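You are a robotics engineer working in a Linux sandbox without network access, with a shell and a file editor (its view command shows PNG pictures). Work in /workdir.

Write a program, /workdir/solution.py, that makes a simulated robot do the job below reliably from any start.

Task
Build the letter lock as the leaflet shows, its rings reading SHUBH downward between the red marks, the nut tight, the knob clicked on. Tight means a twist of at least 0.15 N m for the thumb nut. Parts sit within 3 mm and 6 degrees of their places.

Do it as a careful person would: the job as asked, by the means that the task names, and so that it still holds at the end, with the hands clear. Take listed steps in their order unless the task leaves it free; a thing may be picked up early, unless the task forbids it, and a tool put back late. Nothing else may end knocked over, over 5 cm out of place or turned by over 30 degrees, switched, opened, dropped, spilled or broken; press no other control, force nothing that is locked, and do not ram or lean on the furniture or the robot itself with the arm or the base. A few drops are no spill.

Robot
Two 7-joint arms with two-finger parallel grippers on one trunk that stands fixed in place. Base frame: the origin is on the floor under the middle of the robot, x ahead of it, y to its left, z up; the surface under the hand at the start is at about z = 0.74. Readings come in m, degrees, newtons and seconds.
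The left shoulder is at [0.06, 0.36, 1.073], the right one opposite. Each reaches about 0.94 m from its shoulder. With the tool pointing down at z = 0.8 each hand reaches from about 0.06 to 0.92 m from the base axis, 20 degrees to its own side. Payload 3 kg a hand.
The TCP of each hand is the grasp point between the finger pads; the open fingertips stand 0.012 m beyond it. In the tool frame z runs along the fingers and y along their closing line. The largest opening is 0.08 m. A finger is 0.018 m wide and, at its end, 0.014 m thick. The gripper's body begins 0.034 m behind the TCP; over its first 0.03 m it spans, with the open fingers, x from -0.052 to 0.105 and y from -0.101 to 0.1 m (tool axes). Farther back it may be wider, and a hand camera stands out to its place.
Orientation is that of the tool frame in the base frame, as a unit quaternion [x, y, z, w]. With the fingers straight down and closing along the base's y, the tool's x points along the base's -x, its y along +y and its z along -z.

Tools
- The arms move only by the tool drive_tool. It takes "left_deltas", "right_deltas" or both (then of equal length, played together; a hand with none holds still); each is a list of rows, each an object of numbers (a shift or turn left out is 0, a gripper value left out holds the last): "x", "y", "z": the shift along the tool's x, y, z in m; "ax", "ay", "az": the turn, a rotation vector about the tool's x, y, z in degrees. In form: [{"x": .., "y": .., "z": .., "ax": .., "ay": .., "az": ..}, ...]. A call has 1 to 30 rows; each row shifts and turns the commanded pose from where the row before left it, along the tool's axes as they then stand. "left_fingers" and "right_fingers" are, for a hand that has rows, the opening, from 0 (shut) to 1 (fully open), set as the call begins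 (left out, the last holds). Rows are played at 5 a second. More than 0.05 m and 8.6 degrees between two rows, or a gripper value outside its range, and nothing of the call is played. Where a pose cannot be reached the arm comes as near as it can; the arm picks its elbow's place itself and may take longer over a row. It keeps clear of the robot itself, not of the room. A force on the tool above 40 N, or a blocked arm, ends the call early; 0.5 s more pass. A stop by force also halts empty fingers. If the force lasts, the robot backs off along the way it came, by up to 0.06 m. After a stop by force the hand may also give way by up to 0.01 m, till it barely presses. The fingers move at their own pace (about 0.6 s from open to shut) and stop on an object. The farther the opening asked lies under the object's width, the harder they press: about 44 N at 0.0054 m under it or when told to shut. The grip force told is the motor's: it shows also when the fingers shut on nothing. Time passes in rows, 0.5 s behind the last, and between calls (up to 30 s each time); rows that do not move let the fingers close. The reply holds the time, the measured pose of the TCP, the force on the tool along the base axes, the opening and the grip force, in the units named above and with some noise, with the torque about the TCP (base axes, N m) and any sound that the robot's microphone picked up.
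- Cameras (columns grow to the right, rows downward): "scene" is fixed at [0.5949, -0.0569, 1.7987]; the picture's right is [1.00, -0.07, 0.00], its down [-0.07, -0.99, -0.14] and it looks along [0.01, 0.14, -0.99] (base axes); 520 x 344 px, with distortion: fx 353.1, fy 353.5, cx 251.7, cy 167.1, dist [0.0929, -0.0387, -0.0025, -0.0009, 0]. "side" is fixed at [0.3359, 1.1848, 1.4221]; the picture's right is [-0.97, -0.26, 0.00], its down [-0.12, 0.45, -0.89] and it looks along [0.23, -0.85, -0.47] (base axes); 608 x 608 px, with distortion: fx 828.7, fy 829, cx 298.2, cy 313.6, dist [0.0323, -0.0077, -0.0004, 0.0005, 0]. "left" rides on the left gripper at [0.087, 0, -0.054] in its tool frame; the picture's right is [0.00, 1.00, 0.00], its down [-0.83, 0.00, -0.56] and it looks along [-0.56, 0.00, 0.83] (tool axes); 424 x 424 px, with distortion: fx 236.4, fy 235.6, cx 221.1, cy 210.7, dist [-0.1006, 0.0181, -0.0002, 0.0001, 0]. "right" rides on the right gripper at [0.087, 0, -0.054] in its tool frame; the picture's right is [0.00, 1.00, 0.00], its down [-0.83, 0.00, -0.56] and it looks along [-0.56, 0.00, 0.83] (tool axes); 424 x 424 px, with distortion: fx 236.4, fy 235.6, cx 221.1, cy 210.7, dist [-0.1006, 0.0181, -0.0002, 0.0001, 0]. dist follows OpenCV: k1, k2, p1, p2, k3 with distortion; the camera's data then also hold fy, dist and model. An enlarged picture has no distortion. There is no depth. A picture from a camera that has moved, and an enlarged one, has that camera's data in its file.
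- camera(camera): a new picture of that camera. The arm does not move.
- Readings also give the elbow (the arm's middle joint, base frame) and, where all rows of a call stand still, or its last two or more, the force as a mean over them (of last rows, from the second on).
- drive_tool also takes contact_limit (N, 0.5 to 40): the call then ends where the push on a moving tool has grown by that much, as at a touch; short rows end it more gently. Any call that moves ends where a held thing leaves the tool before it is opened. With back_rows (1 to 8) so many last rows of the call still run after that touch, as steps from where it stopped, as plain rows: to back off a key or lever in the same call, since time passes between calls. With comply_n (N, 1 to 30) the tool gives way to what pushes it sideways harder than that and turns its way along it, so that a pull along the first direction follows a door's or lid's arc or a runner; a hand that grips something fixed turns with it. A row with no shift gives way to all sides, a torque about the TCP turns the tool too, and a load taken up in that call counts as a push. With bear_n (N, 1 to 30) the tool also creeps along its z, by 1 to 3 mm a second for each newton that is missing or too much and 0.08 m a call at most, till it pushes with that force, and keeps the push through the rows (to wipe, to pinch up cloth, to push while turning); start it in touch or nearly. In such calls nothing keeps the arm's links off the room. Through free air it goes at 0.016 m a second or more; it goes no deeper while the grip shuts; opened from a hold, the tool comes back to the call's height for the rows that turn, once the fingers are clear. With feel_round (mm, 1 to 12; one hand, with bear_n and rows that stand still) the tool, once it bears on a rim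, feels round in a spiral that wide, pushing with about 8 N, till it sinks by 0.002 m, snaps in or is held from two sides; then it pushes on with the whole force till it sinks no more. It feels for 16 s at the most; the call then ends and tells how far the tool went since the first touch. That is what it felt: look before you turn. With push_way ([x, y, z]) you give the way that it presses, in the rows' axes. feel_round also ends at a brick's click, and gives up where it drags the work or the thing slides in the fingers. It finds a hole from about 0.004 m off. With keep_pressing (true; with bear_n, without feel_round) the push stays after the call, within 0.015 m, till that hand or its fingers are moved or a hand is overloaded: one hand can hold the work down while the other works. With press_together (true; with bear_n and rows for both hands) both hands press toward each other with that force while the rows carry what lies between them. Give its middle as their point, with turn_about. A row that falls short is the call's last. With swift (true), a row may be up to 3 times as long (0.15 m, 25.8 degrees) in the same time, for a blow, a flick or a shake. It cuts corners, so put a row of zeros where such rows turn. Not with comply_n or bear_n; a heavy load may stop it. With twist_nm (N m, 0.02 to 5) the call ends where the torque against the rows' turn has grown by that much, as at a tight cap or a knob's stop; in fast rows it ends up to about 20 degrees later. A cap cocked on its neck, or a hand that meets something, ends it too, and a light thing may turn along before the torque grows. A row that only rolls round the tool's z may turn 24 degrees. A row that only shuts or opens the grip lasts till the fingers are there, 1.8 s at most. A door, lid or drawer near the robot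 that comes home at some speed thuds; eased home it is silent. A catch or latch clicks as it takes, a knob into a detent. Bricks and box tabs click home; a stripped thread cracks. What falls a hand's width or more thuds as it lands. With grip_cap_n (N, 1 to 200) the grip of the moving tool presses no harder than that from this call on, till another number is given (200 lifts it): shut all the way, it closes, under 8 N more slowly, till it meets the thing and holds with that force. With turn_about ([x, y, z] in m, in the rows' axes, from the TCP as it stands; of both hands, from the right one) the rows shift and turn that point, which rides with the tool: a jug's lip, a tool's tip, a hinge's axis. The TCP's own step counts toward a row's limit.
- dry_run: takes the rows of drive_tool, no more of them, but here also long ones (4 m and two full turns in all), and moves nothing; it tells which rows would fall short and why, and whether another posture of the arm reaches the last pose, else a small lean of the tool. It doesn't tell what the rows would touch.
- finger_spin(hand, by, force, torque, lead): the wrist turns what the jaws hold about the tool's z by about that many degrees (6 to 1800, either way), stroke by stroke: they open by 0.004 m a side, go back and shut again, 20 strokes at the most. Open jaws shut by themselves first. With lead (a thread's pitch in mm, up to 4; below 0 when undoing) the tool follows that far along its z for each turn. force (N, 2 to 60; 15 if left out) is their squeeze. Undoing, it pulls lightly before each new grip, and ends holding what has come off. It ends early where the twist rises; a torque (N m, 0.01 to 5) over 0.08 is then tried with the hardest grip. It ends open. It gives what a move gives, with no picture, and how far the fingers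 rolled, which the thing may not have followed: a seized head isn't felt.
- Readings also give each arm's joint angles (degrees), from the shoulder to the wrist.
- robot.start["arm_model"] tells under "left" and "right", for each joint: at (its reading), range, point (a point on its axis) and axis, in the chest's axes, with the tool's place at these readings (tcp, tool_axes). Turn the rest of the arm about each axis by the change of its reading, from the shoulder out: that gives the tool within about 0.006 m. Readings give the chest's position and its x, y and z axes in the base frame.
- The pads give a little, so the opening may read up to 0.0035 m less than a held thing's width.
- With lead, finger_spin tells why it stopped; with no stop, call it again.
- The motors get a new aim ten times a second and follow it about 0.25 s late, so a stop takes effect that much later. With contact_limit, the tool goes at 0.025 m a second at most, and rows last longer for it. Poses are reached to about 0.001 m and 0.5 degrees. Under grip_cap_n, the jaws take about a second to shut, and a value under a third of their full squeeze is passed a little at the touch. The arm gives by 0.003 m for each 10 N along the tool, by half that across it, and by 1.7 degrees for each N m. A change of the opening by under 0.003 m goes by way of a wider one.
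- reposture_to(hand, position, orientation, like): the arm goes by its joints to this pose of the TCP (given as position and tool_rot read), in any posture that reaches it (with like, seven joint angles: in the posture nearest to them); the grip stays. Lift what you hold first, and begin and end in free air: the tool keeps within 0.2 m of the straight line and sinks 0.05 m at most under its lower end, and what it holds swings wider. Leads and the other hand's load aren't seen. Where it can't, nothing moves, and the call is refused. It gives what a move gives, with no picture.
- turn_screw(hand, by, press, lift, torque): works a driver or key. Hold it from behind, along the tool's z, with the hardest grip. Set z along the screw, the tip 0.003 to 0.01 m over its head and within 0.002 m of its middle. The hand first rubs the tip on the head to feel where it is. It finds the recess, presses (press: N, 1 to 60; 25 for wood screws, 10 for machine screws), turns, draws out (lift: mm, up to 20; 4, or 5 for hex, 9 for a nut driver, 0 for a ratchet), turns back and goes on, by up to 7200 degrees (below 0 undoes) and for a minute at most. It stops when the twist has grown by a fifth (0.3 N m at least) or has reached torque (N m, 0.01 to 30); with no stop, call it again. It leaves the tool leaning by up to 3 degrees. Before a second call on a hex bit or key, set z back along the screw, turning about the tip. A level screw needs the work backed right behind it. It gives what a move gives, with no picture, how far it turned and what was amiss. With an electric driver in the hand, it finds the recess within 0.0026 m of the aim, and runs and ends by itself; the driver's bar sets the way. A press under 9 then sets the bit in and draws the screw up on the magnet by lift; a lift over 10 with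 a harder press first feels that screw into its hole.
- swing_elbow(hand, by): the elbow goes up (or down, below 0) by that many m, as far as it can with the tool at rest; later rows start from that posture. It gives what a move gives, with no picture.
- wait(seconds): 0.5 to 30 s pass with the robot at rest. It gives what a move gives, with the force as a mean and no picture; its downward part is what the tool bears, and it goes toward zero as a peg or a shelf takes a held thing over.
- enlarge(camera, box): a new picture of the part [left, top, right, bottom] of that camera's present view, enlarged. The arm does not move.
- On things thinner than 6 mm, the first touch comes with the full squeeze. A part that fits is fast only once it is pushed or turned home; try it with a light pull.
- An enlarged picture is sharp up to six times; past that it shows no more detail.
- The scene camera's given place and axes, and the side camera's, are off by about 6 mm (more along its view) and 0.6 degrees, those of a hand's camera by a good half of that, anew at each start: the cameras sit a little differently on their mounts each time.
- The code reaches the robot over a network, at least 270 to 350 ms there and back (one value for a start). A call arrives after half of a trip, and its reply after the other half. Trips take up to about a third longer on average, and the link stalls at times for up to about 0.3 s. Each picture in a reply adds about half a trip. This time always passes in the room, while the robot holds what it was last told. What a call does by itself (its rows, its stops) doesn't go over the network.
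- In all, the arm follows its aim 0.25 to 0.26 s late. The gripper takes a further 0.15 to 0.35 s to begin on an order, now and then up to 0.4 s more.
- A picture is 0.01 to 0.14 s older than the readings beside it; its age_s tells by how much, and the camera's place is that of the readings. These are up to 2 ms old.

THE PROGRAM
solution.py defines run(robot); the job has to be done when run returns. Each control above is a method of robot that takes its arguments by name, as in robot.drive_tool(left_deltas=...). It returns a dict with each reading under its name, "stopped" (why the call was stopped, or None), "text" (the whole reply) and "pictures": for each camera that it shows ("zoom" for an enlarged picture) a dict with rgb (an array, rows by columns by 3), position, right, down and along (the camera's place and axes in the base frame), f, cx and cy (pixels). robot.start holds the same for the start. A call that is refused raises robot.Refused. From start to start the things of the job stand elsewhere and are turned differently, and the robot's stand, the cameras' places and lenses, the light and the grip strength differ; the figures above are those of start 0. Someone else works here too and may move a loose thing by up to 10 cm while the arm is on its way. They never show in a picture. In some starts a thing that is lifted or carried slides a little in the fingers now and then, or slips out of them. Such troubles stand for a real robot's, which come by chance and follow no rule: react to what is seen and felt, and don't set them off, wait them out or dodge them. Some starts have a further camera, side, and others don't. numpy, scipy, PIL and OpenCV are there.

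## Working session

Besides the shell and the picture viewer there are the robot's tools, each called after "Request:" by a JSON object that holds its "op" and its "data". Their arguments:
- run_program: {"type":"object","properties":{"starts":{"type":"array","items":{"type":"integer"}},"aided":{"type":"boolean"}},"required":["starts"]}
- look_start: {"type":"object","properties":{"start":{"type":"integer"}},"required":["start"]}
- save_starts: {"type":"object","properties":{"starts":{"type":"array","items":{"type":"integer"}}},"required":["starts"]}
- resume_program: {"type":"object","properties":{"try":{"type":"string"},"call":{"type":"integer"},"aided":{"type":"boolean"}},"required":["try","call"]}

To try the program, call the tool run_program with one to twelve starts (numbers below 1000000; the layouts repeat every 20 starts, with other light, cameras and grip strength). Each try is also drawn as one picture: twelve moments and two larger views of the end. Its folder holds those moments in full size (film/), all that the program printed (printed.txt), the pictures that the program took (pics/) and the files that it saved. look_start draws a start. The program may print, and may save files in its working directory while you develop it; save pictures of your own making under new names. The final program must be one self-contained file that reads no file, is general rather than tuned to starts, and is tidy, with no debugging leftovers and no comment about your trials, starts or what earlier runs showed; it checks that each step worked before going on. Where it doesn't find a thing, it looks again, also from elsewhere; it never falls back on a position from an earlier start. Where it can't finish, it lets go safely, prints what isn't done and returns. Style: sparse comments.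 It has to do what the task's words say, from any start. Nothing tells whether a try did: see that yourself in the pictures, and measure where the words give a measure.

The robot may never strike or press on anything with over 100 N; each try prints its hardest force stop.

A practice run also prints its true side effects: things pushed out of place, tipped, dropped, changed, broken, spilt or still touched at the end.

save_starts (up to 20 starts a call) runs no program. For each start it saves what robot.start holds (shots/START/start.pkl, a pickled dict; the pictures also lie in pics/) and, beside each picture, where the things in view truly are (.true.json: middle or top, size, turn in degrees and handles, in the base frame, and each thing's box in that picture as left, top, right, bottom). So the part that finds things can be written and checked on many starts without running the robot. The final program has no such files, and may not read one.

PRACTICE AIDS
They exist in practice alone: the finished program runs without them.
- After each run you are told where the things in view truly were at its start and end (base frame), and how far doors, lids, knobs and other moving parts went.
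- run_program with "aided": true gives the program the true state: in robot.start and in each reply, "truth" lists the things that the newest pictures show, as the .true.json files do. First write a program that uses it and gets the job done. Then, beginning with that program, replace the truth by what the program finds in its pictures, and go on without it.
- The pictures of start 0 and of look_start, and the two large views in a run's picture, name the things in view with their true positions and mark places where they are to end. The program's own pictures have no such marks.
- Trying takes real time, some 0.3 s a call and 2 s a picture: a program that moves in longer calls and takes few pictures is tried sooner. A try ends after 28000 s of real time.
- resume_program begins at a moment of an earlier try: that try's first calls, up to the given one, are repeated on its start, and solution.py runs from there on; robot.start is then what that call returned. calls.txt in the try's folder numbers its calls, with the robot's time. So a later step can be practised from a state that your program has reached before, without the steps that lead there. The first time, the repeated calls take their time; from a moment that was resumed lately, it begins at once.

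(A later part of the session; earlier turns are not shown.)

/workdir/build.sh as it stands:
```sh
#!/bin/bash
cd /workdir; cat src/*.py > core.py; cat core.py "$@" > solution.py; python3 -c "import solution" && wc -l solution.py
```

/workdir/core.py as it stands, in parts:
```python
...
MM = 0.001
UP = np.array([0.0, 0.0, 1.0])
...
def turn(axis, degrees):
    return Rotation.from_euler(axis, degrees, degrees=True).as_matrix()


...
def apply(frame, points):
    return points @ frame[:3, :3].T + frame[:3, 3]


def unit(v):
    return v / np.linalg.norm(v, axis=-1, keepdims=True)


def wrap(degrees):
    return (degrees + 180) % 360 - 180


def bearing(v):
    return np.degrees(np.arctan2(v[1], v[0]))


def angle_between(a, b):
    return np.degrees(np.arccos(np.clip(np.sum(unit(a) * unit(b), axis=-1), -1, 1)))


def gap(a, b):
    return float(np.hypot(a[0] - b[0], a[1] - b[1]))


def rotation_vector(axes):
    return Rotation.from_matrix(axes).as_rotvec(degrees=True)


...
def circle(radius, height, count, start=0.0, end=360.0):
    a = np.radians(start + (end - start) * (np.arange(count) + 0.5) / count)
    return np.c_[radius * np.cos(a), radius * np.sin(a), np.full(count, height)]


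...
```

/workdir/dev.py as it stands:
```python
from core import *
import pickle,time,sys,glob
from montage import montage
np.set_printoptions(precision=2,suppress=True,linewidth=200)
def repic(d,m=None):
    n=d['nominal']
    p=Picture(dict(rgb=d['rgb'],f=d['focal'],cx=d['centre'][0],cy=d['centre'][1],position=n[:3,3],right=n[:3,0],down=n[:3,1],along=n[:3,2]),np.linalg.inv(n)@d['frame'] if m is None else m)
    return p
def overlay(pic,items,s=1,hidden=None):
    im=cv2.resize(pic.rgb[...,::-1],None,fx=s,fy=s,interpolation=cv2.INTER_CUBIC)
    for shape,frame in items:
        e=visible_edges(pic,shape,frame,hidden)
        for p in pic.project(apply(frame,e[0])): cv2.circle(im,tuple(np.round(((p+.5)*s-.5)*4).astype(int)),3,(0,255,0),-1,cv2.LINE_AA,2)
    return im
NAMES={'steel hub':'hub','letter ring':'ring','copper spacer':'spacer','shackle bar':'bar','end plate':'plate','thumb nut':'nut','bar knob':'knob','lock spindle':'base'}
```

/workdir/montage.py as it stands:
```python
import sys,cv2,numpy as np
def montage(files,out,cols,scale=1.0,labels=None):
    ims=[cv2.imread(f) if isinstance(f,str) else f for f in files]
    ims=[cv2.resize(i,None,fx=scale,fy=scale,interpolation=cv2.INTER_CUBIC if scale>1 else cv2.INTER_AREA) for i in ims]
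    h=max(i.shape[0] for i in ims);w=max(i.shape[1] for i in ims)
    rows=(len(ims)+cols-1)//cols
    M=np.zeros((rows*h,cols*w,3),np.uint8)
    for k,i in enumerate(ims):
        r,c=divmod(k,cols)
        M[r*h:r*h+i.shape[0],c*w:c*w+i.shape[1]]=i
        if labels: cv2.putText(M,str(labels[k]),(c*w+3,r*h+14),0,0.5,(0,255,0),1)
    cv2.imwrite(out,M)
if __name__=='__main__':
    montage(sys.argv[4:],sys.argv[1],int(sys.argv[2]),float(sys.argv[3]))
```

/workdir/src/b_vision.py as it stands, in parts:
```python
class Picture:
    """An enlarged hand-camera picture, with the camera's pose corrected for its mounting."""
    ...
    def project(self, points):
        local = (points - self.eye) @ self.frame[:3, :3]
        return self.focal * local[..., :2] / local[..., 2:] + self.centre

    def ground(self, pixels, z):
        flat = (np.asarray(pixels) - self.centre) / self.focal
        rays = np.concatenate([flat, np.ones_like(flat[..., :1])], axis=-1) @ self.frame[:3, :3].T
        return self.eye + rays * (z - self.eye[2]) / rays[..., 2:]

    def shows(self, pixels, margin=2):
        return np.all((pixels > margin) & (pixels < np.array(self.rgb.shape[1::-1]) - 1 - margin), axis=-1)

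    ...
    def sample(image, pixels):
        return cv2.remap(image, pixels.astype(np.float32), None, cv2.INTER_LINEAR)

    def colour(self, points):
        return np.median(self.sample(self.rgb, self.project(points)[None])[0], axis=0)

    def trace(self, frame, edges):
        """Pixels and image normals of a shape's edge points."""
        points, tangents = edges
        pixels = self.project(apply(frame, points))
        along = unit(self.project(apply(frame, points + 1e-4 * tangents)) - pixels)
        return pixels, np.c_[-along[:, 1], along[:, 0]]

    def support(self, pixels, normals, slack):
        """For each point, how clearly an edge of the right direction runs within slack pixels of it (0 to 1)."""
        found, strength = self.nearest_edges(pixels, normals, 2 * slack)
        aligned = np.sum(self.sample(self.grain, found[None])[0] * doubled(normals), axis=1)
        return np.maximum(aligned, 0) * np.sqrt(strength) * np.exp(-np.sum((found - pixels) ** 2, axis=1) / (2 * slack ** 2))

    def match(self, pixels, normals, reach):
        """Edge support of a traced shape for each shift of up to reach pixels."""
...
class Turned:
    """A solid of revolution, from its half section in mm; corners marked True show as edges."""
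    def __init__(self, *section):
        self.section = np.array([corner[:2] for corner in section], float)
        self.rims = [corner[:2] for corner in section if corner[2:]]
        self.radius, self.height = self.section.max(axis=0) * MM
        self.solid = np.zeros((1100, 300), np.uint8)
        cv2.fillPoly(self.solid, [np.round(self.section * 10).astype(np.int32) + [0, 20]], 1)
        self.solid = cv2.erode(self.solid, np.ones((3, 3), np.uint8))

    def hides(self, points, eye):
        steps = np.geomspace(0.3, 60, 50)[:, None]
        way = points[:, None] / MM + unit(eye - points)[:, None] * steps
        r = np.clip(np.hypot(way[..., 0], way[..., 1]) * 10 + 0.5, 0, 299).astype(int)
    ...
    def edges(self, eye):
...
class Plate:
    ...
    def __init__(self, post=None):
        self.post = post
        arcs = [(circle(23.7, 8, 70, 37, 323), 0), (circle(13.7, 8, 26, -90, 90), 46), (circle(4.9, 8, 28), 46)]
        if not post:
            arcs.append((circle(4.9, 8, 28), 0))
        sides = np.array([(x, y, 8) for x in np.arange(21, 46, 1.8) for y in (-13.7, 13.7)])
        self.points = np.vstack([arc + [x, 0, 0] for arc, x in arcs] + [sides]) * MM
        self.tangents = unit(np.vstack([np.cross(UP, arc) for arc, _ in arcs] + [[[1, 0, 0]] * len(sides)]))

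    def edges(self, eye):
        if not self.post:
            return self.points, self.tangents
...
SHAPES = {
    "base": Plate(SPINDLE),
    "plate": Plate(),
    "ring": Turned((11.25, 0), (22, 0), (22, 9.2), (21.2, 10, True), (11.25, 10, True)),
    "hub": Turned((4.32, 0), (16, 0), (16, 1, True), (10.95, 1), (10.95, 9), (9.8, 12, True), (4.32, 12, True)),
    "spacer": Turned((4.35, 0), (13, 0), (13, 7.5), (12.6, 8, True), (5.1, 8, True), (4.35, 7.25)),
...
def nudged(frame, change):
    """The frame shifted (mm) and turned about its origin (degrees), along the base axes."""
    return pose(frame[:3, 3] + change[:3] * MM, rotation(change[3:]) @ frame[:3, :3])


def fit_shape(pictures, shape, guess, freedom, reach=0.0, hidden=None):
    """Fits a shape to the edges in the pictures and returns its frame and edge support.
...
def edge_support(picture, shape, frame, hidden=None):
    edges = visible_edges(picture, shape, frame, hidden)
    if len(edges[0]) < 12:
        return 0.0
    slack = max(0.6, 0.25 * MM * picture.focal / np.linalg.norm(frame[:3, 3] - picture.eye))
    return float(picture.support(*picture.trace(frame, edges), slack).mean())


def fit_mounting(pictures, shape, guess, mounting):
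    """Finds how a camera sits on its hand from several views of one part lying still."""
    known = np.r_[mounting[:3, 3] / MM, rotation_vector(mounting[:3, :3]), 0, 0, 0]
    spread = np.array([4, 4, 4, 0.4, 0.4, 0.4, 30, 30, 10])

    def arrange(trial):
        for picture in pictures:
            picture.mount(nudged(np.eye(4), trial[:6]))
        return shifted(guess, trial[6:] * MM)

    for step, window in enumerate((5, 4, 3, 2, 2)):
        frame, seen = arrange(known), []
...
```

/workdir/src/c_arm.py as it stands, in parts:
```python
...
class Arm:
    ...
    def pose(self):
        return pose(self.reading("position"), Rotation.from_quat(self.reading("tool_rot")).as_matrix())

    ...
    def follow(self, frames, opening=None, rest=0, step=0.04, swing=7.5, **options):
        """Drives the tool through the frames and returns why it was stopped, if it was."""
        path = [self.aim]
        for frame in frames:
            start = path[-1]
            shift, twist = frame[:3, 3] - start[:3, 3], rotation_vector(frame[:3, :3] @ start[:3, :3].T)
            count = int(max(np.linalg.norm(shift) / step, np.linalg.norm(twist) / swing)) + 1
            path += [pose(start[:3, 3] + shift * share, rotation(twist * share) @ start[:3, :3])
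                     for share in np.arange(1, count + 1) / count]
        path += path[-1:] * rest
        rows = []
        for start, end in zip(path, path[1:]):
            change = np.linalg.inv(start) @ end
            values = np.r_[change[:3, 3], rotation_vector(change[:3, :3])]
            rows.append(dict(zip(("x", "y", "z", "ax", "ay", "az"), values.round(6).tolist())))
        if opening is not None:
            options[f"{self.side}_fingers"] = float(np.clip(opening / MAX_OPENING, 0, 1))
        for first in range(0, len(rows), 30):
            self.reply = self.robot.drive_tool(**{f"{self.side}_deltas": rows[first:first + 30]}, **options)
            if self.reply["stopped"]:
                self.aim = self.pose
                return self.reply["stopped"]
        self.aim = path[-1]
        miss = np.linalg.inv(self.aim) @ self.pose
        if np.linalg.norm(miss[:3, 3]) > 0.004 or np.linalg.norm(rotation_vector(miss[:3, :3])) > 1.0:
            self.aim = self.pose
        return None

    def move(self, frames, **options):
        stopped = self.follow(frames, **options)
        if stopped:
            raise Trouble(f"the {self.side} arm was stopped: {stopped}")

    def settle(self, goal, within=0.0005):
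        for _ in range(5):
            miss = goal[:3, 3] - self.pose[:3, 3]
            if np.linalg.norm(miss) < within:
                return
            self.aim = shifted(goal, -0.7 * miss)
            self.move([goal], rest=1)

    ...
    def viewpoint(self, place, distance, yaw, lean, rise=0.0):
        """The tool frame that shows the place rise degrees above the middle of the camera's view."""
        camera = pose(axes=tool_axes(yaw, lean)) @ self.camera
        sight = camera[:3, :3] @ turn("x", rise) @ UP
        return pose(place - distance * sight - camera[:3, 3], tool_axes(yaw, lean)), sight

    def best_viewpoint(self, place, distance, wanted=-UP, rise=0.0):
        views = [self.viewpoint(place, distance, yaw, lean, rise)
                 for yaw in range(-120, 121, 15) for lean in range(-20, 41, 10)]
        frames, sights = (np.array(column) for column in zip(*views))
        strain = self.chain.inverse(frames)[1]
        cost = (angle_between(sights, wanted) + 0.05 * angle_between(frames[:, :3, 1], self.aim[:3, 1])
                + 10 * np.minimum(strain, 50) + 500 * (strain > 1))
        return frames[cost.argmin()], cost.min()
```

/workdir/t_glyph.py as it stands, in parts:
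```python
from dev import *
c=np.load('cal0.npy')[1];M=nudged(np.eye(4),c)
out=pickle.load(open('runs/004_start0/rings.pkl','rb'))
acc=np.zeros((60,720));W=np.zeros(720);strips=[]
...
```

```bash
cd /workdir; python3 - <<'E'
s=open('src/b_vision.py').read()
s=s.replace('''        self.solid = cv2.erode(self.solid, np.ones((3, 3), np.uint8))
''','''        self.solid = cv2.erode(self.solid, np.ones((3, 3), np.uint8))
        outline = [a + (b - a) * share for a, b in zip(self.section, self.section[1:])
                   for share in np.linspace(0, 1, int(np.linalg.norm(b - a) / 6) + 2)[1:]]
        self.cloud = np.vstack([circle(r, z, int(1 + 1.2 * r)) for r, z in outline]) * MM
''')
s=s.replace('''        self.tangents = unit(np.vstack([np.cross(UP, arc) for arc, _ in arcs] + [[[1, 0, 0]] * len(sides)]))
''','''        self.tangents = unit(np.vstack([np.cross(UP, arc) for arc, _ in arcs] + [[[1, 0, 0]] * len(sides)]))
        self.cloud = np.vstack([self.points[::2], self.points[::2] * [1, 1, 0]]
                               + ([post.cloud + self.height * UP] if post else []))
''')
s=s.replace('''        return np.maximum(aligned, 0) * np.sqrt(strength) * np.exp(-np.sum((found - pixels) ** 2, axis=1) / (2 * slack ** 2))
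''','''        near = np.exp(-np.sum((found - pixels) ** 2, axis=1) / (2 * slack ** 2))
        return np.maximum(aligned, 0) * np.sqrt(strength) * near
''')
s=s.replace("spread = np.array([4, 4, 4, 0.4,","spread = np.array([4, 4, 8, 0.4,")
open('src/b_vision.py','w').write(s)
s=open('src/c_arm.py').read()
s=s.replace('''            if self.reply["stopped"]:
                self.aim = self.pose
                return self.reply["stopped"]
        self.aim = path[-1]
        miss = np.linalg.inv(self.aim) @ self.pose
        if np.linalg.norm(miss[:3, 3]) > 0.004 or np.linalg.norm(rotation_vector(miss[:3, :3])) > 1.0:
            self.aim = self.pose
        return None
''','''            if self.reply["stopped"]:
                self.aim = self.nearest_on(path[first:first + 31])
                break
        else:
            self.aim = path[-1]
        if self.off(self.aim) > 0.004:
            self.aim = self.pose
        return self.reply["stopped"]

    def off(self, frame):
        """How far the tool is from a frame, a degree counting as 4 mm."""
        miss = np.linalg.inv(frame) @ self.pose
        return max(np.linalg.norm(miss[:3, 3]), 4 * MM * np.linalg.norm(rotation_vector(miss[:3, :3])))

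    def nearest_on(self, path):
        """Where a stop has left the commanded pose: on the path, as far along as the tool got."""
        if np.allclose(path[0][:3, :3], path[-1][:3, :3], atol=1e-4):
            places = np.vstack([np.linspace(a[:3, 3], b[:3, 3], 50) for a, b in zip(path, path[1:])])
            return pose(places[np.linalg.norm(places - self.pose[:3, 3], axis=1).argmin()], path[0][:3, :3])
        return self.pose
''')
s=s.replace('''    def best_viewpoint(self, place, distance, wanted=-UP, rise=0.0):
        views = [self.viewpoint(place, distance, yaw, lean, rise)
                 for yaw in range(-120, 121, 15) for lean in range(-20, 41, 10)]''','''    def best_viewpoint(self, place, distance, wanted=-UP, rise=0.0, yaws=range(-120, 121, 15)):
        views = [self.viewpoint(place, distance, yaw, lean, rise) for yaw in yaws for lean in range(-20, 41, 10)]''')
s=s.replace("return frames[cost.argmin()], cost.min()","return frames[cost.argmin()]")
open('src/c_arm.py','w').write(s)
E
cat > src/bb_parts.py <<'E'
SLIDE = [(4, 0, 0, 0, 0, 0), (0, 4, 0, 0, 0, 0)]
RISE = [(0, 0, 1, 0, 0, 0)]
SPIN = [(0, 0, 0, 0, 0, 3)]
DISC = Turned((0, 0), (23.7, 0), (23.7, 8, True), (0, 8))
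# Metal of each part, with the radius and height (mm) of a circle on which it shows.
FACES = {"base": ("brass", 18, 8), "plate": ("brass", 18, 8), "ring": ("brass", 16, 10), "hub": ("steel", 7, 12),
         "bar": ("steel", 1.5, 96), "spacer": ("copper", 9, 8), "nut": ("brass", 10, 15), "knob": ("brass", 4, 24)}
STANDS = {"base": 0.006, "plate": 0.009, "bar": 0.004}
# The letters round a ring, anticlockwise from above, as strokes in mm.
LETTERS = {
    "U": [(-2.5, 8), (-2.5, 3.5), (-1.8, 2.1), (0, 1.7), (1.8, 2.1), (2.5, 3.5), (2.5, 8)],
    "D": [(-2.5, 1.7), (-2.5, 7.9), (0.3, 7.9), (2.2, 6.9), (2.9, 4.8), (2.2, 2.7), (0.3, 1.7), (-2.5, 1.7)],
    "B": [(-2.5, 4.9), (1.2, 4.9), (2.4, 5.7), (2.4, 7.1), (1.2, 7.9), (-2.5, 7.9), (-2.5, 1.7), (1.4, 1.7),
          (2.8, 2.5), (2.8, 4), (1.2, 4.9)],
    "L": [(-1.9, 8), (-1.9, 1.7), (2.5, 1.7)],
    "S": [(2.3, 6.9), (1.5, 7.8), (0, 8), (-1.7, 7.7), (-2.3, 6.6), (-1.6, 5.4), (1.7, 4.3), (2.5, 3.1), (1.8, 1.9),
          (0, 1.6), (-1.8, 1.9), (-2.5, 3)],
    "A": [(-2.8, 1.5), (0, 8), (2.8, 1.5), (2, 3.5), (-2, 3.5)],
    "H": [(-2.5, 8), (-2.5, 1.6), (-2.5, 4.9), (2.5, 4.9), (2.5, 8), (2.5, 1.6)],
    "K": [(-2.6, 8), (-2.6, 1.6), (-2.6, 4), (2.4, 8), (-0.7, 5.3), (2.7, 1.6)],
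}


class Part:
    def __init__(self, kind, frame, support=1.0):
        self.kind, self.frame, self.support, self.shape = kind, frame, support, SHAPES[kind]

    @property
    def middle(self):
        return apply(self.frame, self.shape.height / 2 * UP)

    @property
    def cloud(self):
        return apply(self.frame, self.shape.cloud)

    def overlaps(self, other):
        return (np.linalg.norm(self.cloud[:, :2] - other.middle[:2], axis=1).min() < 0.6 * other.shape.radius
                or gap(self.middle, other.middle) < 0.7 * (self.shape.radius + other.shape.radius))


def purpleness(rgb):
    """About 0.5 for brass, 1 for steel, copper and wood and 1.6 for the mat, in warm and in cold light."""
    r, g, b = np.moveaxis(np.asarray(rgb, float) + 1, -1, 0)
    return r * b / g ** 2


def is_mat(rgb):
    return (purpleness(rgb) > 1.28) & (rgb[..., 2] > 0.72 * rgb[..., 1]) & (rgb[..., 0] > 1.25 * rgb[..., 1])


def is_metal(rgb, metal):
    purple, pale = purpleness(rgb), (rgb[2] + 1.0) / (rgb[0] + 1.0)
    return rgb[0] > 245 and rgb[1] > 215 or {"brass": purple < 0.8, "steel": 0.8 < purple < 1.25 and pale > 0.6,
                                             "copper": 0.75 < purple < 1.5 and pale < 0.55}[metal]


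def likely_spots(picture, shape, z, axes=np.eye(3), blocks=4):
    """Frames at which the shape's edges stand out in the picture, best first."""
    size = picture.rgb.shape[0] / blocks
    reach, middle, found = int(size / 2) + 3, axes @ (shape.height / 2 * UP), []
    for block in np.ndindex(blocks, blocks):
        pixel = (np.array(block) + 0.5) * size
        frame = pose(picture.ground(pixel, z + middle[2]) - middle, axes)
        scores = picture.match(*picture.trace(frame, shape.edges(apply(np.linalg.inv(frame), picture.eye))), reach)
        for row, column in np.argwhere((scores > 0.25) & (scores == cv2.dilate(scores, np.ones((15, 15), np.uint8)))):
            place = picture.ground(pixel + [column - reach, row - reach], z + middle[2]) - middle
            found.append((scores[row, column], pose(place, axes)))
    return [frame for _, frame in sorted(found, key=lambda spot: -spot[0])]


def find_parts(picture, kinds, levels, rise=RISE):
    """The upright parts of these kinds that stand whole in the picture, at one of the levels."""
    found = []
    for kind in kinds:
        shape, flat = SHAPES[kind], kind in ("base", "plate")
        metal, radius, height = FACES[kind]
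        fitted = []
        for level in levels[:1] if kind in STANDS else levels:
            tried = []
            spots = likely_spots(picture, DISC if flat else shape, level + STANDS.get(kind, 0),
                                 blocks=6 if kind == "bar" else 4)
            for frame in spots[:60]:
                part = Part(kind, frame)
                if (len(tried) >= 12 or any(gap(frame[:3, 3], place) < 0.008 for place in tried)
                        or any(other.overlaps(part) for other in found if not (flat and other.kind == "base"))
                        or not is_metal(picture.colour(apply(frame, circle(radius, height, 24) * MM)), metal)):
                    continue
                tried.append(frame[:3, 3])
                if flat:
                    frame = max((frame @ pose(axes=turn("z", a)) for a in range(0, 360, 4)),
                                key=lambda turned: edge_support(picture, SHAPES["plate"], turned))
                part = Part(kind, *fit_shape([picture], shape, frame, SLIDE + rise + SPIN * flat))
                whole = picture.shows(picture.project(part.cloud)).mean()
                if part.support > 0.45 and whole > 0.9:
                    fitted.append(part)
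        found += distinct(fitted)
    return found


def distinct(parts):
    kept = []
    for part in sorted(parts, key=lambda part: -part.support):
        if not any(other.overlaps(part) for other in kept):
            kept.append(part)
    return kept


def letter_band():
    """The letters as they lie round a ring: two columns a degree from the middle of the first, six rows a mm."""
    band = np.zeros((240, 2880), np.uint8)
    for slot, strokes in enumerate(LETTERS.values()):
        corners = np.array(strokes) * [8 * np.degrees(1 / 22), -24] + [180 + 360 * slot, 240]
        cv2.polylines(band, [np.round(corners).astype(np.int32)], False, 255, 31)
    return np.roll(cv2.resize(band, (720, 60), interpolation=cv2.INTER_AREA), -45, axis=1).astype(np.float32)


def read_ring(picture, frame, top=9.0):
    """The bearing of the ring's first letter, and by how much that reading beats any other."""
    facing = bearing(picture.eye - frame[:3, 3])
    angles = np.radians(facing + np.arange(-120, 121) / 2)
    heights = (59.5 - np.arange(60)) / 6
    rows = (heights > 1.2) & (heights < top - 0.5)
    points = np.stack([np.c_[22.1 * np.cos(angles), 22.1 * np.sin(angles), np.full(len(angles), h)]
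                       for h in heights[rows]])
    seen = picture.sample(picture.rgb, picture.project(points * MM + frame[:3, 3])).mean(axis=2) + 1
    paper = cv2.blur(cv2.dilate(seen, np.ones((1, 41), np.uint8)), (41, 9))
    band = np.tile(letter_band()[rows], 2)[:, :720 + len(angles) - 1]
    scores = cv2.matchTemplate(band, (1 - seen / paper).astype(np.float32), cv2.TM_CCOEFF_NORMED)[0]
    best = scores.argmax()
    return wrap(facing - (best + 120) / 2), scores[best] - np.roll(scores, -best)[30:-30].max()


E
cat > t_read.py <<'E'
from dev import *
c=np.load('cal0.npy')[1];M=nudged(np.eye(4),c)
out=pickle.load(open('runs/004_start0/rings.pkl','rb'));r=[]
for yaw,t,d in out:
    pic=Picture(d,M);g=pose(np.r_[t['centre'][:2],.7585])
    f,s=fit_shape([pic],SHAPES['ring'],g,SLIDE+RISE,reach=.004)
    b,m=read_ring(pic,f);r.append((wrap(b-t['yaw']-22.5),m,s,90-angle_between(pic.eye-f[:3,3],UP)))
r=np.array(r);print(r.min(0),r.max(0),r.mean(0),r.std(0))
for s in (1,8,17,19):
    o=pickle.load(open(f'runs/007_start{s}/survey.pkl','rb'));t0=time.time();A=[]
    for side,P,d in o['tiles']: A+=find_parts(repic(d,o['cal'][side]),list(FACES),[.7585,.74])
    A=distinct(A);print(s,round(time.time()-t0),sorted((p.kind,round(p.support,2),round(p.frame[2,3]*1000)) for p in A))
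E
./build.sh; python3 t_read.py
```

```text
657 solution.py
[-0.37  0.14  0.81 40.26] [ 0.18  0.4   0.98 66.46] [-0.06  0.3   0.91 51.23] [0.16 0.06 0.05 7.53]
1 14 [('bar', 0.67, 762), ('base', 0.79, 763), ('hub', 0.59, 760), ('hub', 0.62, 761), ('hub', 0.63, 760), ('hub', 0.63, 760), ('hub', 0.69, 761), ('knob', 0.51, 759), ('nut', 0.56, 740), ('nut', 0.84, 759), ('ring', 0.58, 763), ('ring', 0.6, 763), ('ring', 0.62, 761), ('ring', 0.62, 762), ('ring', 0.62, 765), ('spacer', 0.48, 760)]
8 15 [('bar', 0.54, 763), ('hub', 0.62, 761), ('hub', 0.63, 760), ('hub', 0.64, 759), ('hub', 0.69, 759), ('hub', 0.76, 759), ('knob', 0.64, 759), ('nut', 0.5, 740), ('nut', 0.83, 759), ('plate', 0.7, 768), ('ring', 0.5, 767), ('ring', 0.56, 767), ('ring', 0.63, 764), ('ring', 0.72, 762), ('ring', 0.8, 763), ('spacer', 0.5, 759)]
17 12 [('bar', 0.69, 760), ('base', 0.81, 763), ('hub', 0.6, 759), ('hub', 0.65, 761), ('hub', 0.66, 759), ('hub', 0.68, 759), ('hub', 0.71, 759), ('knob', 0.58, 759), ('nut', 0.84, 760), ('plate', 0.73, 767), ('ring', 0.66, 762), ('ring', 0.67, 762), ('ring', 0.68, 762), ('ring', 0.68, 763), ('ring', 0.69, 760), ('spacer', 0.59, 740)]
19 16 [('bar', 0.63, 762), ('hub', 0.66, 759), ('hub', 0.66, 759), ('hub', 0.7, 759), ('hub', 0.7, 760), ('hub', 0.79, 759), ('knob', 0.63, 759), ('nut', 0.53, 740), ('nut', 0.82, 759), ('plate', 0.76, 768), ('ring', 0.67, 764), ('ring', 0.7, 760), ('ring', 0.72, 760), ('ring', 0.76, 760), ('ring', 0.77, 762), ('spacer', 0.78, 740)]
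```

```bash
cd /workdir && cat build.sh && cat src/a_geometry.py src/b_vision.py
```

```text
#!/bin/bash
cd /workdir; cat src/*.py > core.py; cat core.py "$@" > solution.py; python3 -c "import solution" && wc -l solution.py
"""Builds the five-ring letter lock with both arms, guided by the hand cameras and by touch."""
import cv2
import numpy as np
from scipy.optimize import least_squares
from scipy.spatial.transform import Rotation

MM = 0.001
UP = np.array([0.0, 0.0, 1.0])
TABLE_Z = 0.74
MAT_THICKNESS = 0.0185
CLEARANCE = 0.125  # above the mat, the hands pass over everything
MAX_OPENING = 0.08


class Trouble(Exception):
    """A step did not work out."""


def turn(axis, degrees):
    return Rotation.from_euler(axis, degrees, degrees=True).as_matrix()


def pose(place=(0, 0, 0), axes=np.eye(3)):
    frame = np.eye(4)
    frame[:3, :3], frame[:3, 3] = axes, place
    return frame


def shifted(frame, by):
    return pose(frame[:3, 3] + by, frame[:3, :3])


def apply(frame, points):
    return points @ frame[:3, :3].T + frame[:3, 3]


def unit(v):
    return v / np.linalg.norm(v, axis=-1, keepdims=True)


def wrap(degrees):
    return (degrees + 180) % 360 - 180


def bearing(v):
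    return np.degrees(np.arctan2(v[1], v[0]))


def angle_between(a, b):
    return np.degrees(np.arccos(np.clip(np.sum(unit(a) * unit(b), axis=-1), -1, 1)))


def gap(a, b):
    return float(np.hypot(a[0] - b[0], a[1] - b[1]))


def rotation_vector(axes):
    return Rotation.from_matrix(axes).as_rotvec(degrees=True)


def rotation(vector):
    return Rotation.from_rotvec(vector, degrees=True).as_matrix()


def tool_axes(yaw, lean):
    """Fingers down, then leaned toward the camera's side and turned about the vertical."""
    return turn("z", yaw) @ turn("y", 180 + lean)


def circle(radius, height, count, start=0.0, end=360.0):
    a = np.radians(start + (end - start) * (np.arange(count) + 0.5) / count)
    return np.c_[radius * np.cos(a), radius * np.sin(a), np.full(count, height)]


def hand_boxes(opening):
    """Lower and upper corners of the boxes that cover a hand, in the tool frame."""
    w = opening / 2 / MM
    boxes = [[(-9, w, -6), (9, w + 14, 12)], [(-9, -w - 14, -6), (9, -w, 12)],
             [(-10, w + 8, -34), (10, w + 25, -6)], [(-10, -w - 25, -34), (10, -w - 8, -6)],
             [(-18, -102, -55), (18, 102, -34)], [(-27, -102, -117), (27, 102, -55)],
             [(-52, -17, -84), (-29, 17, -47)], [(77, -14, -83), (109, 14, -49)],
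             [(27, -6, -98), (80, 6, -72)], [(-45, -90, -215), (45, 90, -110)]]
    return np.array(boxes) * MM


def box_corners(boxes):
    pick = np.array([(i, j, k) for i in (0, 1) for j in (0, 1) for k in (0, 1)])
    return boxes[:, pick, [0, 1, 2]].reshape(-1, 3)


def box_distance(boxes, points):
    """Distance of each point from each box, as an array of boxes by points."""
    outside = np.maximum(boxes[:, None, 0] - points, points - boxes[:, None, 1])
    return np.linalg.norm(np.maximum(outside, 0), axis=2) + np.minimum(outside.max(axis=2), 0)


class Picture:
    """An enlarged hand-camera picture, with the camera's pose corrected for its mounting."""

    def __init__(self, data, mounting):
        self.rgb = data["rgb"]
        self.focal, self.centre = data["f"], np.array([data["cx"], data["cy"]])
        axes = Rotation.from_matrix(np.c_[data["right"], data["down"], data["along"]]).as_matrix()
        self.nominal = pose(data["position"], axes)
        self.mount(mounting)
        smooth = cv2.GaussianBlur(np.sqrt(self.rgb.astype(np.float32)) * 16, (0, 0), 1.0)
        self.gx, self.gy = cv2.Sobel(smooth, -1, 1, 0) / 8, cv2.Sobel(smooth, -1, 0, 1) / 8
        xx, xy, yy = (self.gx ** 2).sum(2), (self.gx * self.gy).sum(2), (self.gy ** 2).sum(2)
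        self.floor = max(1.5, 2.5 * float(np.sqrt(np.median(xx + yy))))
        self.grain = np.dstack([xx - yy, 2 * xy]) / (xx + yy + self.floor ** 2)[..., None]

    def mount(self, mounting):
        self.frame = self.nominal @ mounting
        self.eye = self.frame[:3, 3]

    def project(self, points):
        local = (points - self.eye) @ self.frame[:3, :3]
        return self.focal * local[..., :2] / local[..., 2:] + self.centre

    def ground(self, pixels, z):
        flat = (np.asarray(pixels) - self.centre) / self.focal
        rays = np.concatenate([flat, np.ones_like(flat[..., :1])], axis=-1) @ self.frame[:3, :3].T
        return self.eye + rays * (z - self.eye[2]) / rays[..., 2:]

    def shows(self, pixels, margin=2):
        return np.all((pixels > margin) & (pixels < np.array(self.rgb.shape[1::-1]) - 1 - margin), axis=-1)

    @staticmethod
    def sample(image, pixels):
        return cv2.remap(image, pixels.astype(np.float32), None, cv2.INTER_LINEAR)

    def colour(self, points):
        return np.median(self.sample(self.rgb, self.project(points)[None])[0], axis=0)

    def trace(self, frame, edges):
        """Pixels and image normals of a shape's edge points."""
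        points, tangents = edges
        pixels = self.project(apply(frame, points))
        along = unit(self.project(apply(frame, points + 1e-4 * tangents)) - pixels)
        return pixels, np.c_[-along[:, 1], along[:, 0]]

    def support(self, pixels, normals, slack):
        """For each point, how clearly an edge of the right direction runs within slack pixels of it (0 to 1)."""
        found, strength = self.nearest_edges(pixels, normals, 2 * slack)
        aligned = np.sum(self.sample(self.grain, found[None])[0] * doubled(normals), axis=1)
        near = np.exp(-np.sum((found - pixels) ** 2, axis=1) / (2 * slack ** 2))
        return np.maximum(aligned, 0) * np.sqrt(strength) * near

    def match(self, pixels, normals, reach):
        """Edge support of a traced shape for each shift of up to reach pixels."""
        low = np.floor(pixels.min(axis=0)).astype(int)
        spots = np.round(pixels - low).astype(int)
        size = spots.max(axis=0) + 1
        template = np.zeros((size[1], size[0], 2), np.float32)
        np.add.at(template, (spots[:, 1], spots[:, 0]), doubled(normals))
        offset = np.float32([[1, 0, reach - low[0]], [0, 1, reach - low[1]]])
        window = cv2.warpAffine(self.grain, offset, tuple(int(v) for v in size + 2 * reach))
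        return cv2.matchTemplate(cv2.GaussianBlur(window, (0, 0), 0.8), template, cv2.TM_CCORR) / len(pixels)

    def nearest_edges(self, pixels, normals, reach):
        steps = np.arange(-reach - 1, reach + 1.01, 0.25)
        line = pixels[:, None] + steps[:, None] * normals[:, None]
        slope = np.linalg.norm(self.sample(self.gx, line) * normals[:, 0, None, None]
                               + self.sample(self.gy, line) * normals[:, 1, None, None], axis=2)
        slope = cv2.GaussianBlur(slope, (9, 1), 2.0)
        peaks = np.zeros_like(slope)
        peaks[:, 1:-1] = slope[:, 1:-1] * ((slope[:, 1:-1] >= slope[:, 2:]) & (slope[:, 1:-1] > slope[:, :-2]))
        best = (peaks * np.exp(-(steps / reach) ** 2)).argmax(axis=1)
        strength = peaks[np.arange(len(best)), best] ** 2
        return pixels + steps[best, None] * normals, strength / (strength + 4 * self.floor ** 2)


def doubled(normals):
    return np.c_[normals[:, 0] ** 2 - normals[:, 1] ** 2, 2 * normals[:, 0] * normals[:, 1]]


class Turned:
    """A solid of revolution, from its half section in mm; corners marked True show as edges."""

    def __init__(self, *section):
        self.section = np.array([corner[:2] for corner in section], float)
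        self.rims = [corner[:2] for corner in section if corner[2:]]
        self.radius, self.height = self.section.max(axis=0) * MM
        self.solid = np.zeros((1100, 300), np.uint8)
        cv2.fillPoly(self.solid, [np.round(self.section * 10).astype(np.int32) + [0, 20]], 1)
        self.solid = cv2.erode(self.solid, np.ones((3, 3), np.uint8))
        outline = [a + (b - a) * share for a, b in zip(self.section, self.section[1:])
                   for share in np.linspace(0, 1, int(np.linalg.norm(b - a) / 6) + 2)[1:]]
        self.cloud = np.vstack([circle(r, z, int(1 + 1.2 * r)) for r, z in outline]) * MM

    def hides(self, points, eye):
        steps = np.geomspace(0.3, 60, 50)[:, None]
        way = points[:, None] / MM + unit(eye - points)[:, None] * steps
        r = np.clip(np.hypot(way[..., 0], way[..., 1]) * 10 + 0.5, 0, 299).astype(int)
        z = np.clip(way[..., 2] * 10 + 20.5, 0, 1099).astype(int)
        return self.solid[z, r].any(axis=1)

    def edges(self, eye):
        points = [circle(r, z, int(16 + 3 * r)) for r, z in self.rims]
        tangents = [np.cross(UP, rim) for rim in points]
        distance, height = np.hypot(eye[0], eye[1]) / MM + 1e-6, eye[2] / MM
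        for start, end in zip(self.section, self.section[1:]):
            dr, dz = end - start
            if dz <= 0 or abs(dz * start[0] + dr * (height - start[1])) >= dz * distance:
                continue
            half = np.degrees(np.arccos((dz * start[0] + dr * (height - start[1])) / (dz * distance)))
            count = int(np.hypot(dr, dz) * min(1, distance / abs(height - start[1] + 1e-6)) / 1.5)
            r, z = (start + np.outer((np.arange(count) + 0.5) / max(count, 1), end - start)).T
            for side in (-half, half):
                axes = turn("z", bearing(eye) + side)
                points.append(np.c_[r, 0 * r, z] @ axes.T)
                tangents.append(np.tile(axes @ [dr, 0, dz], (count, 1)))
        points, tangents = np.vstack(points) * MM, unit(np.vstack(tangents))
        seen = ~self.hides(points, eye)
        return points[seen], tangents[seen]


class Plate:
    """The keyhole-shaped plate: origin under its disc, x toward the bar's hole, optionally with the spindle."""
    radius, height, span = 0.024, 0.008, 0.046

    def __init__(self, post=None):
        self.post = post
        arcs = [(circle(23.7, 8, 70, 37, 323), 0), (circle(13.7, 8, 26, -90, 90), 46), (circle(4.9, 8, 28), 46)]
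        if not post:
            arcs.append((circle(4.9, 8, 28), 0))
        sides = np.array([(x, y, 8) for x in np.arange(21, 46, 1.8) for y in (-13.7, 13.7)])
        self.points = np.vstack([arc + [x, 0, 0] for arc, x in arcs] + [sides]) * MM
        self.tangents = unit(np.vstack([np.cross(UP, arc) for arc, _ in arcs] + [[[1, 0, 0]] * len(sides)]))
        self.cloud = np.vstack([self.points[::2], self.points[::2] * [1, 1, 0]]
                               + ([post.cloud + self.height * UP] if post else []))

    def edges(self, eye):
        if not self.post:
            return self.points, self.tangents
        top = self.height * UP
        seen = ~self.post.hides(self.points - top, eye - top)
        points, tangents = self.post.edges(eye - top)
        return np.vstack([self.points[seen], points + top]), np.vstack([self.tangents[seen], tangents])


SPINDLE = Turned((0, 0), (4, 0), (4, 87.3), (3, 89, True), (0, 89))
SHAPES = {
    "base": Plate(SPINDLE),
    "plate": Plate(),
    "ring": Turned((11.25, 0), (22, 0), (22, 9.2), (21.2, 10, True), (11.25, 10, True)),
    "hub": Turned((4.32, 0), (16, 0), (16, 1, True), (10.95, 1), (10.95, 9), (9.8, 12, True), (4.32, 12, True)),
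    "spacer": Turned((4.35, 0), (13, 0), (13, 7.5), (12.6, 8, True), (5.1, 8, True), (4.35, 7.25)),
    "nut": Turned((0, 0), (15, 0), (15, 11.5, True), (8, 16.3), (0, 18)),
    "knob": Turned((0, 0), (8.5, 0), (8.5, 12, True), (5.5, 15), (8.5, 19.5, True), (5.5, 24.7), (0, 26.4)),
    "bar": Turned((0, 0), (4, 0), (4, 7), (6.5, 7), (6.5, 77, True), (4, 77), (4, 94.3), (2.7, 96, True), (0, 96)),
}


def visible_edges(picture, shape, frame, hidden=None):
    points, tangents = shape.edges(apply(np.linalg.inv(frame), picture.eye))
    seen = picture.shows(picture.project(apply(frame, points)))
    if hidden:
        seen &= ~hidden(apply(frame, points))
    return points[seen], tangents[seen]


def nudged(frame, change):
    """The frame shifted (mm) and turned about its origin (degrees), along the base axes."""
    return pose(frame[:3, 3] + change[:3] * MM, rotation(change[3:]) @ frame[:3, :3])


def fit_shape(pictures, shape, guess, freedom, reach=0.0, hidden=None):
    """Fits a shape to the edges in the pictures and returns its frame and edge support.

    Each row of freedom is one way in which the frame may change, as large as is plausible;
    reach is how far off sideways the guess may be.
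    """
    freedom = np.array(freedom, float)
    change = np.zeros(len(freedom))
    for step, window in enumerate((5, 4, 3, 2, 2)):
        frame, seen = nudged(guess, change @ freedom), []
        for picture in pictures:
            edges = visible_edges(picture, shape, frame, hidden)
            if len(edges[0]) < 12:
                return guess, 0.0
            pixels, normals = picture.trace(frame, edges)
            if reach and step == 0:
                pixels = pixels + best_shift(picture, pixels, normals, frame, reach)
            seen.append((picture, edges[0], normals, *picture.nearest_edges(pixels, normals, window)))

        def misfit(trial):
            moved = nudged(guess, trial @ freedom)
            return np.concatenate([((picture.project(apply(moved, points)) - found) * normals).sum(1) * weight
                                   for picture, points, normals, found, weight in seen] + [trial])

        change = least_squares(misfit, change, loss="soft_l1", f_scale=0.7, max_nfev=12).x
    frame = nudged(guess, change @ freedom)
    return frame, min(edge_support(picture, shape, frame, hidden) for picture in pictures)


def best_shift(picture, pixels, normals, frame, reach):
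    reach = int(reach * picture.focal / np.linalg.norm(frame[:3, 3] - picture.eye)) + 1
    scores = picture.match(pixels, normals, reach)
    return np.array(np.unravel_index(scores.argmax(), scores.shape))[::-1] - reach


def edge_support(picture, shape, frame, hidden=None):
    edges = visible_edges(picture, shape, frame, hidden)
    if len(edges[0]) < 12:
        return 0.0
    slack = max(0.6, 0.25 * MM * picture.focal / np.linalg.norm(frame[:3, 3] - picture.eye))
    return float(picture.support(*picture.trace(frame, edges), slack).mean())


def fit_mounting(pictures, shape, guess, mounting):
    """Finds how a camera sits on its hand from several views of one part lying still."""
    known = np.r_[mounting[:3, 3] / MM, rotation_vector(mounting[:3, :3]), 0, 0, 0]
    spread = np.array([4, 4, 8, 0.4, 0.4, 0.4, 30, 30, 10])

    def arrange(trial):
        for picture in pictures:
            picture.mount(nudged(np.eye(4), trial[:6]))
        return shifted(guess, trial[6:] * MM)

    for step, window in enumerate((5, 4, 3, 2, 2)):
        frame, seen = arrange(known), []
        for picture in pictures:
            edges = visible_edges(picture, shape, frame)
            if len(edges[0]) < 12:
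                return mounting, guess, 0.0
            pixels, normals = picture.trace(frame, edges)
            if step < 3:
                pixels = pixels + best_shift(picture, pixels, normals, frame, (0.018, 0.004, 0.002)[step])
            seen.append((picture, edges[0], normals, *picture.nearest_edges(pixels, normals, window)))

        def misfit(trial):
            moved = arrange(trial)
            return np.concatenate([((picture.project(apply(moved, points)) - found) * normals).sum(1) * weight
                                   for picture, points, normals, found, weight in seen] + [3 * trial / spread])

        known = least_squares(misfit, known, loss="soft_l1", f_scale=2.0, x_scale=spread, max_nfev=25).x
    frame = arrange(known)
    return nudged(np.eye(4), known[:6]), frame, min(edge_support(picture, shape, frame) for picture in pictures)
```

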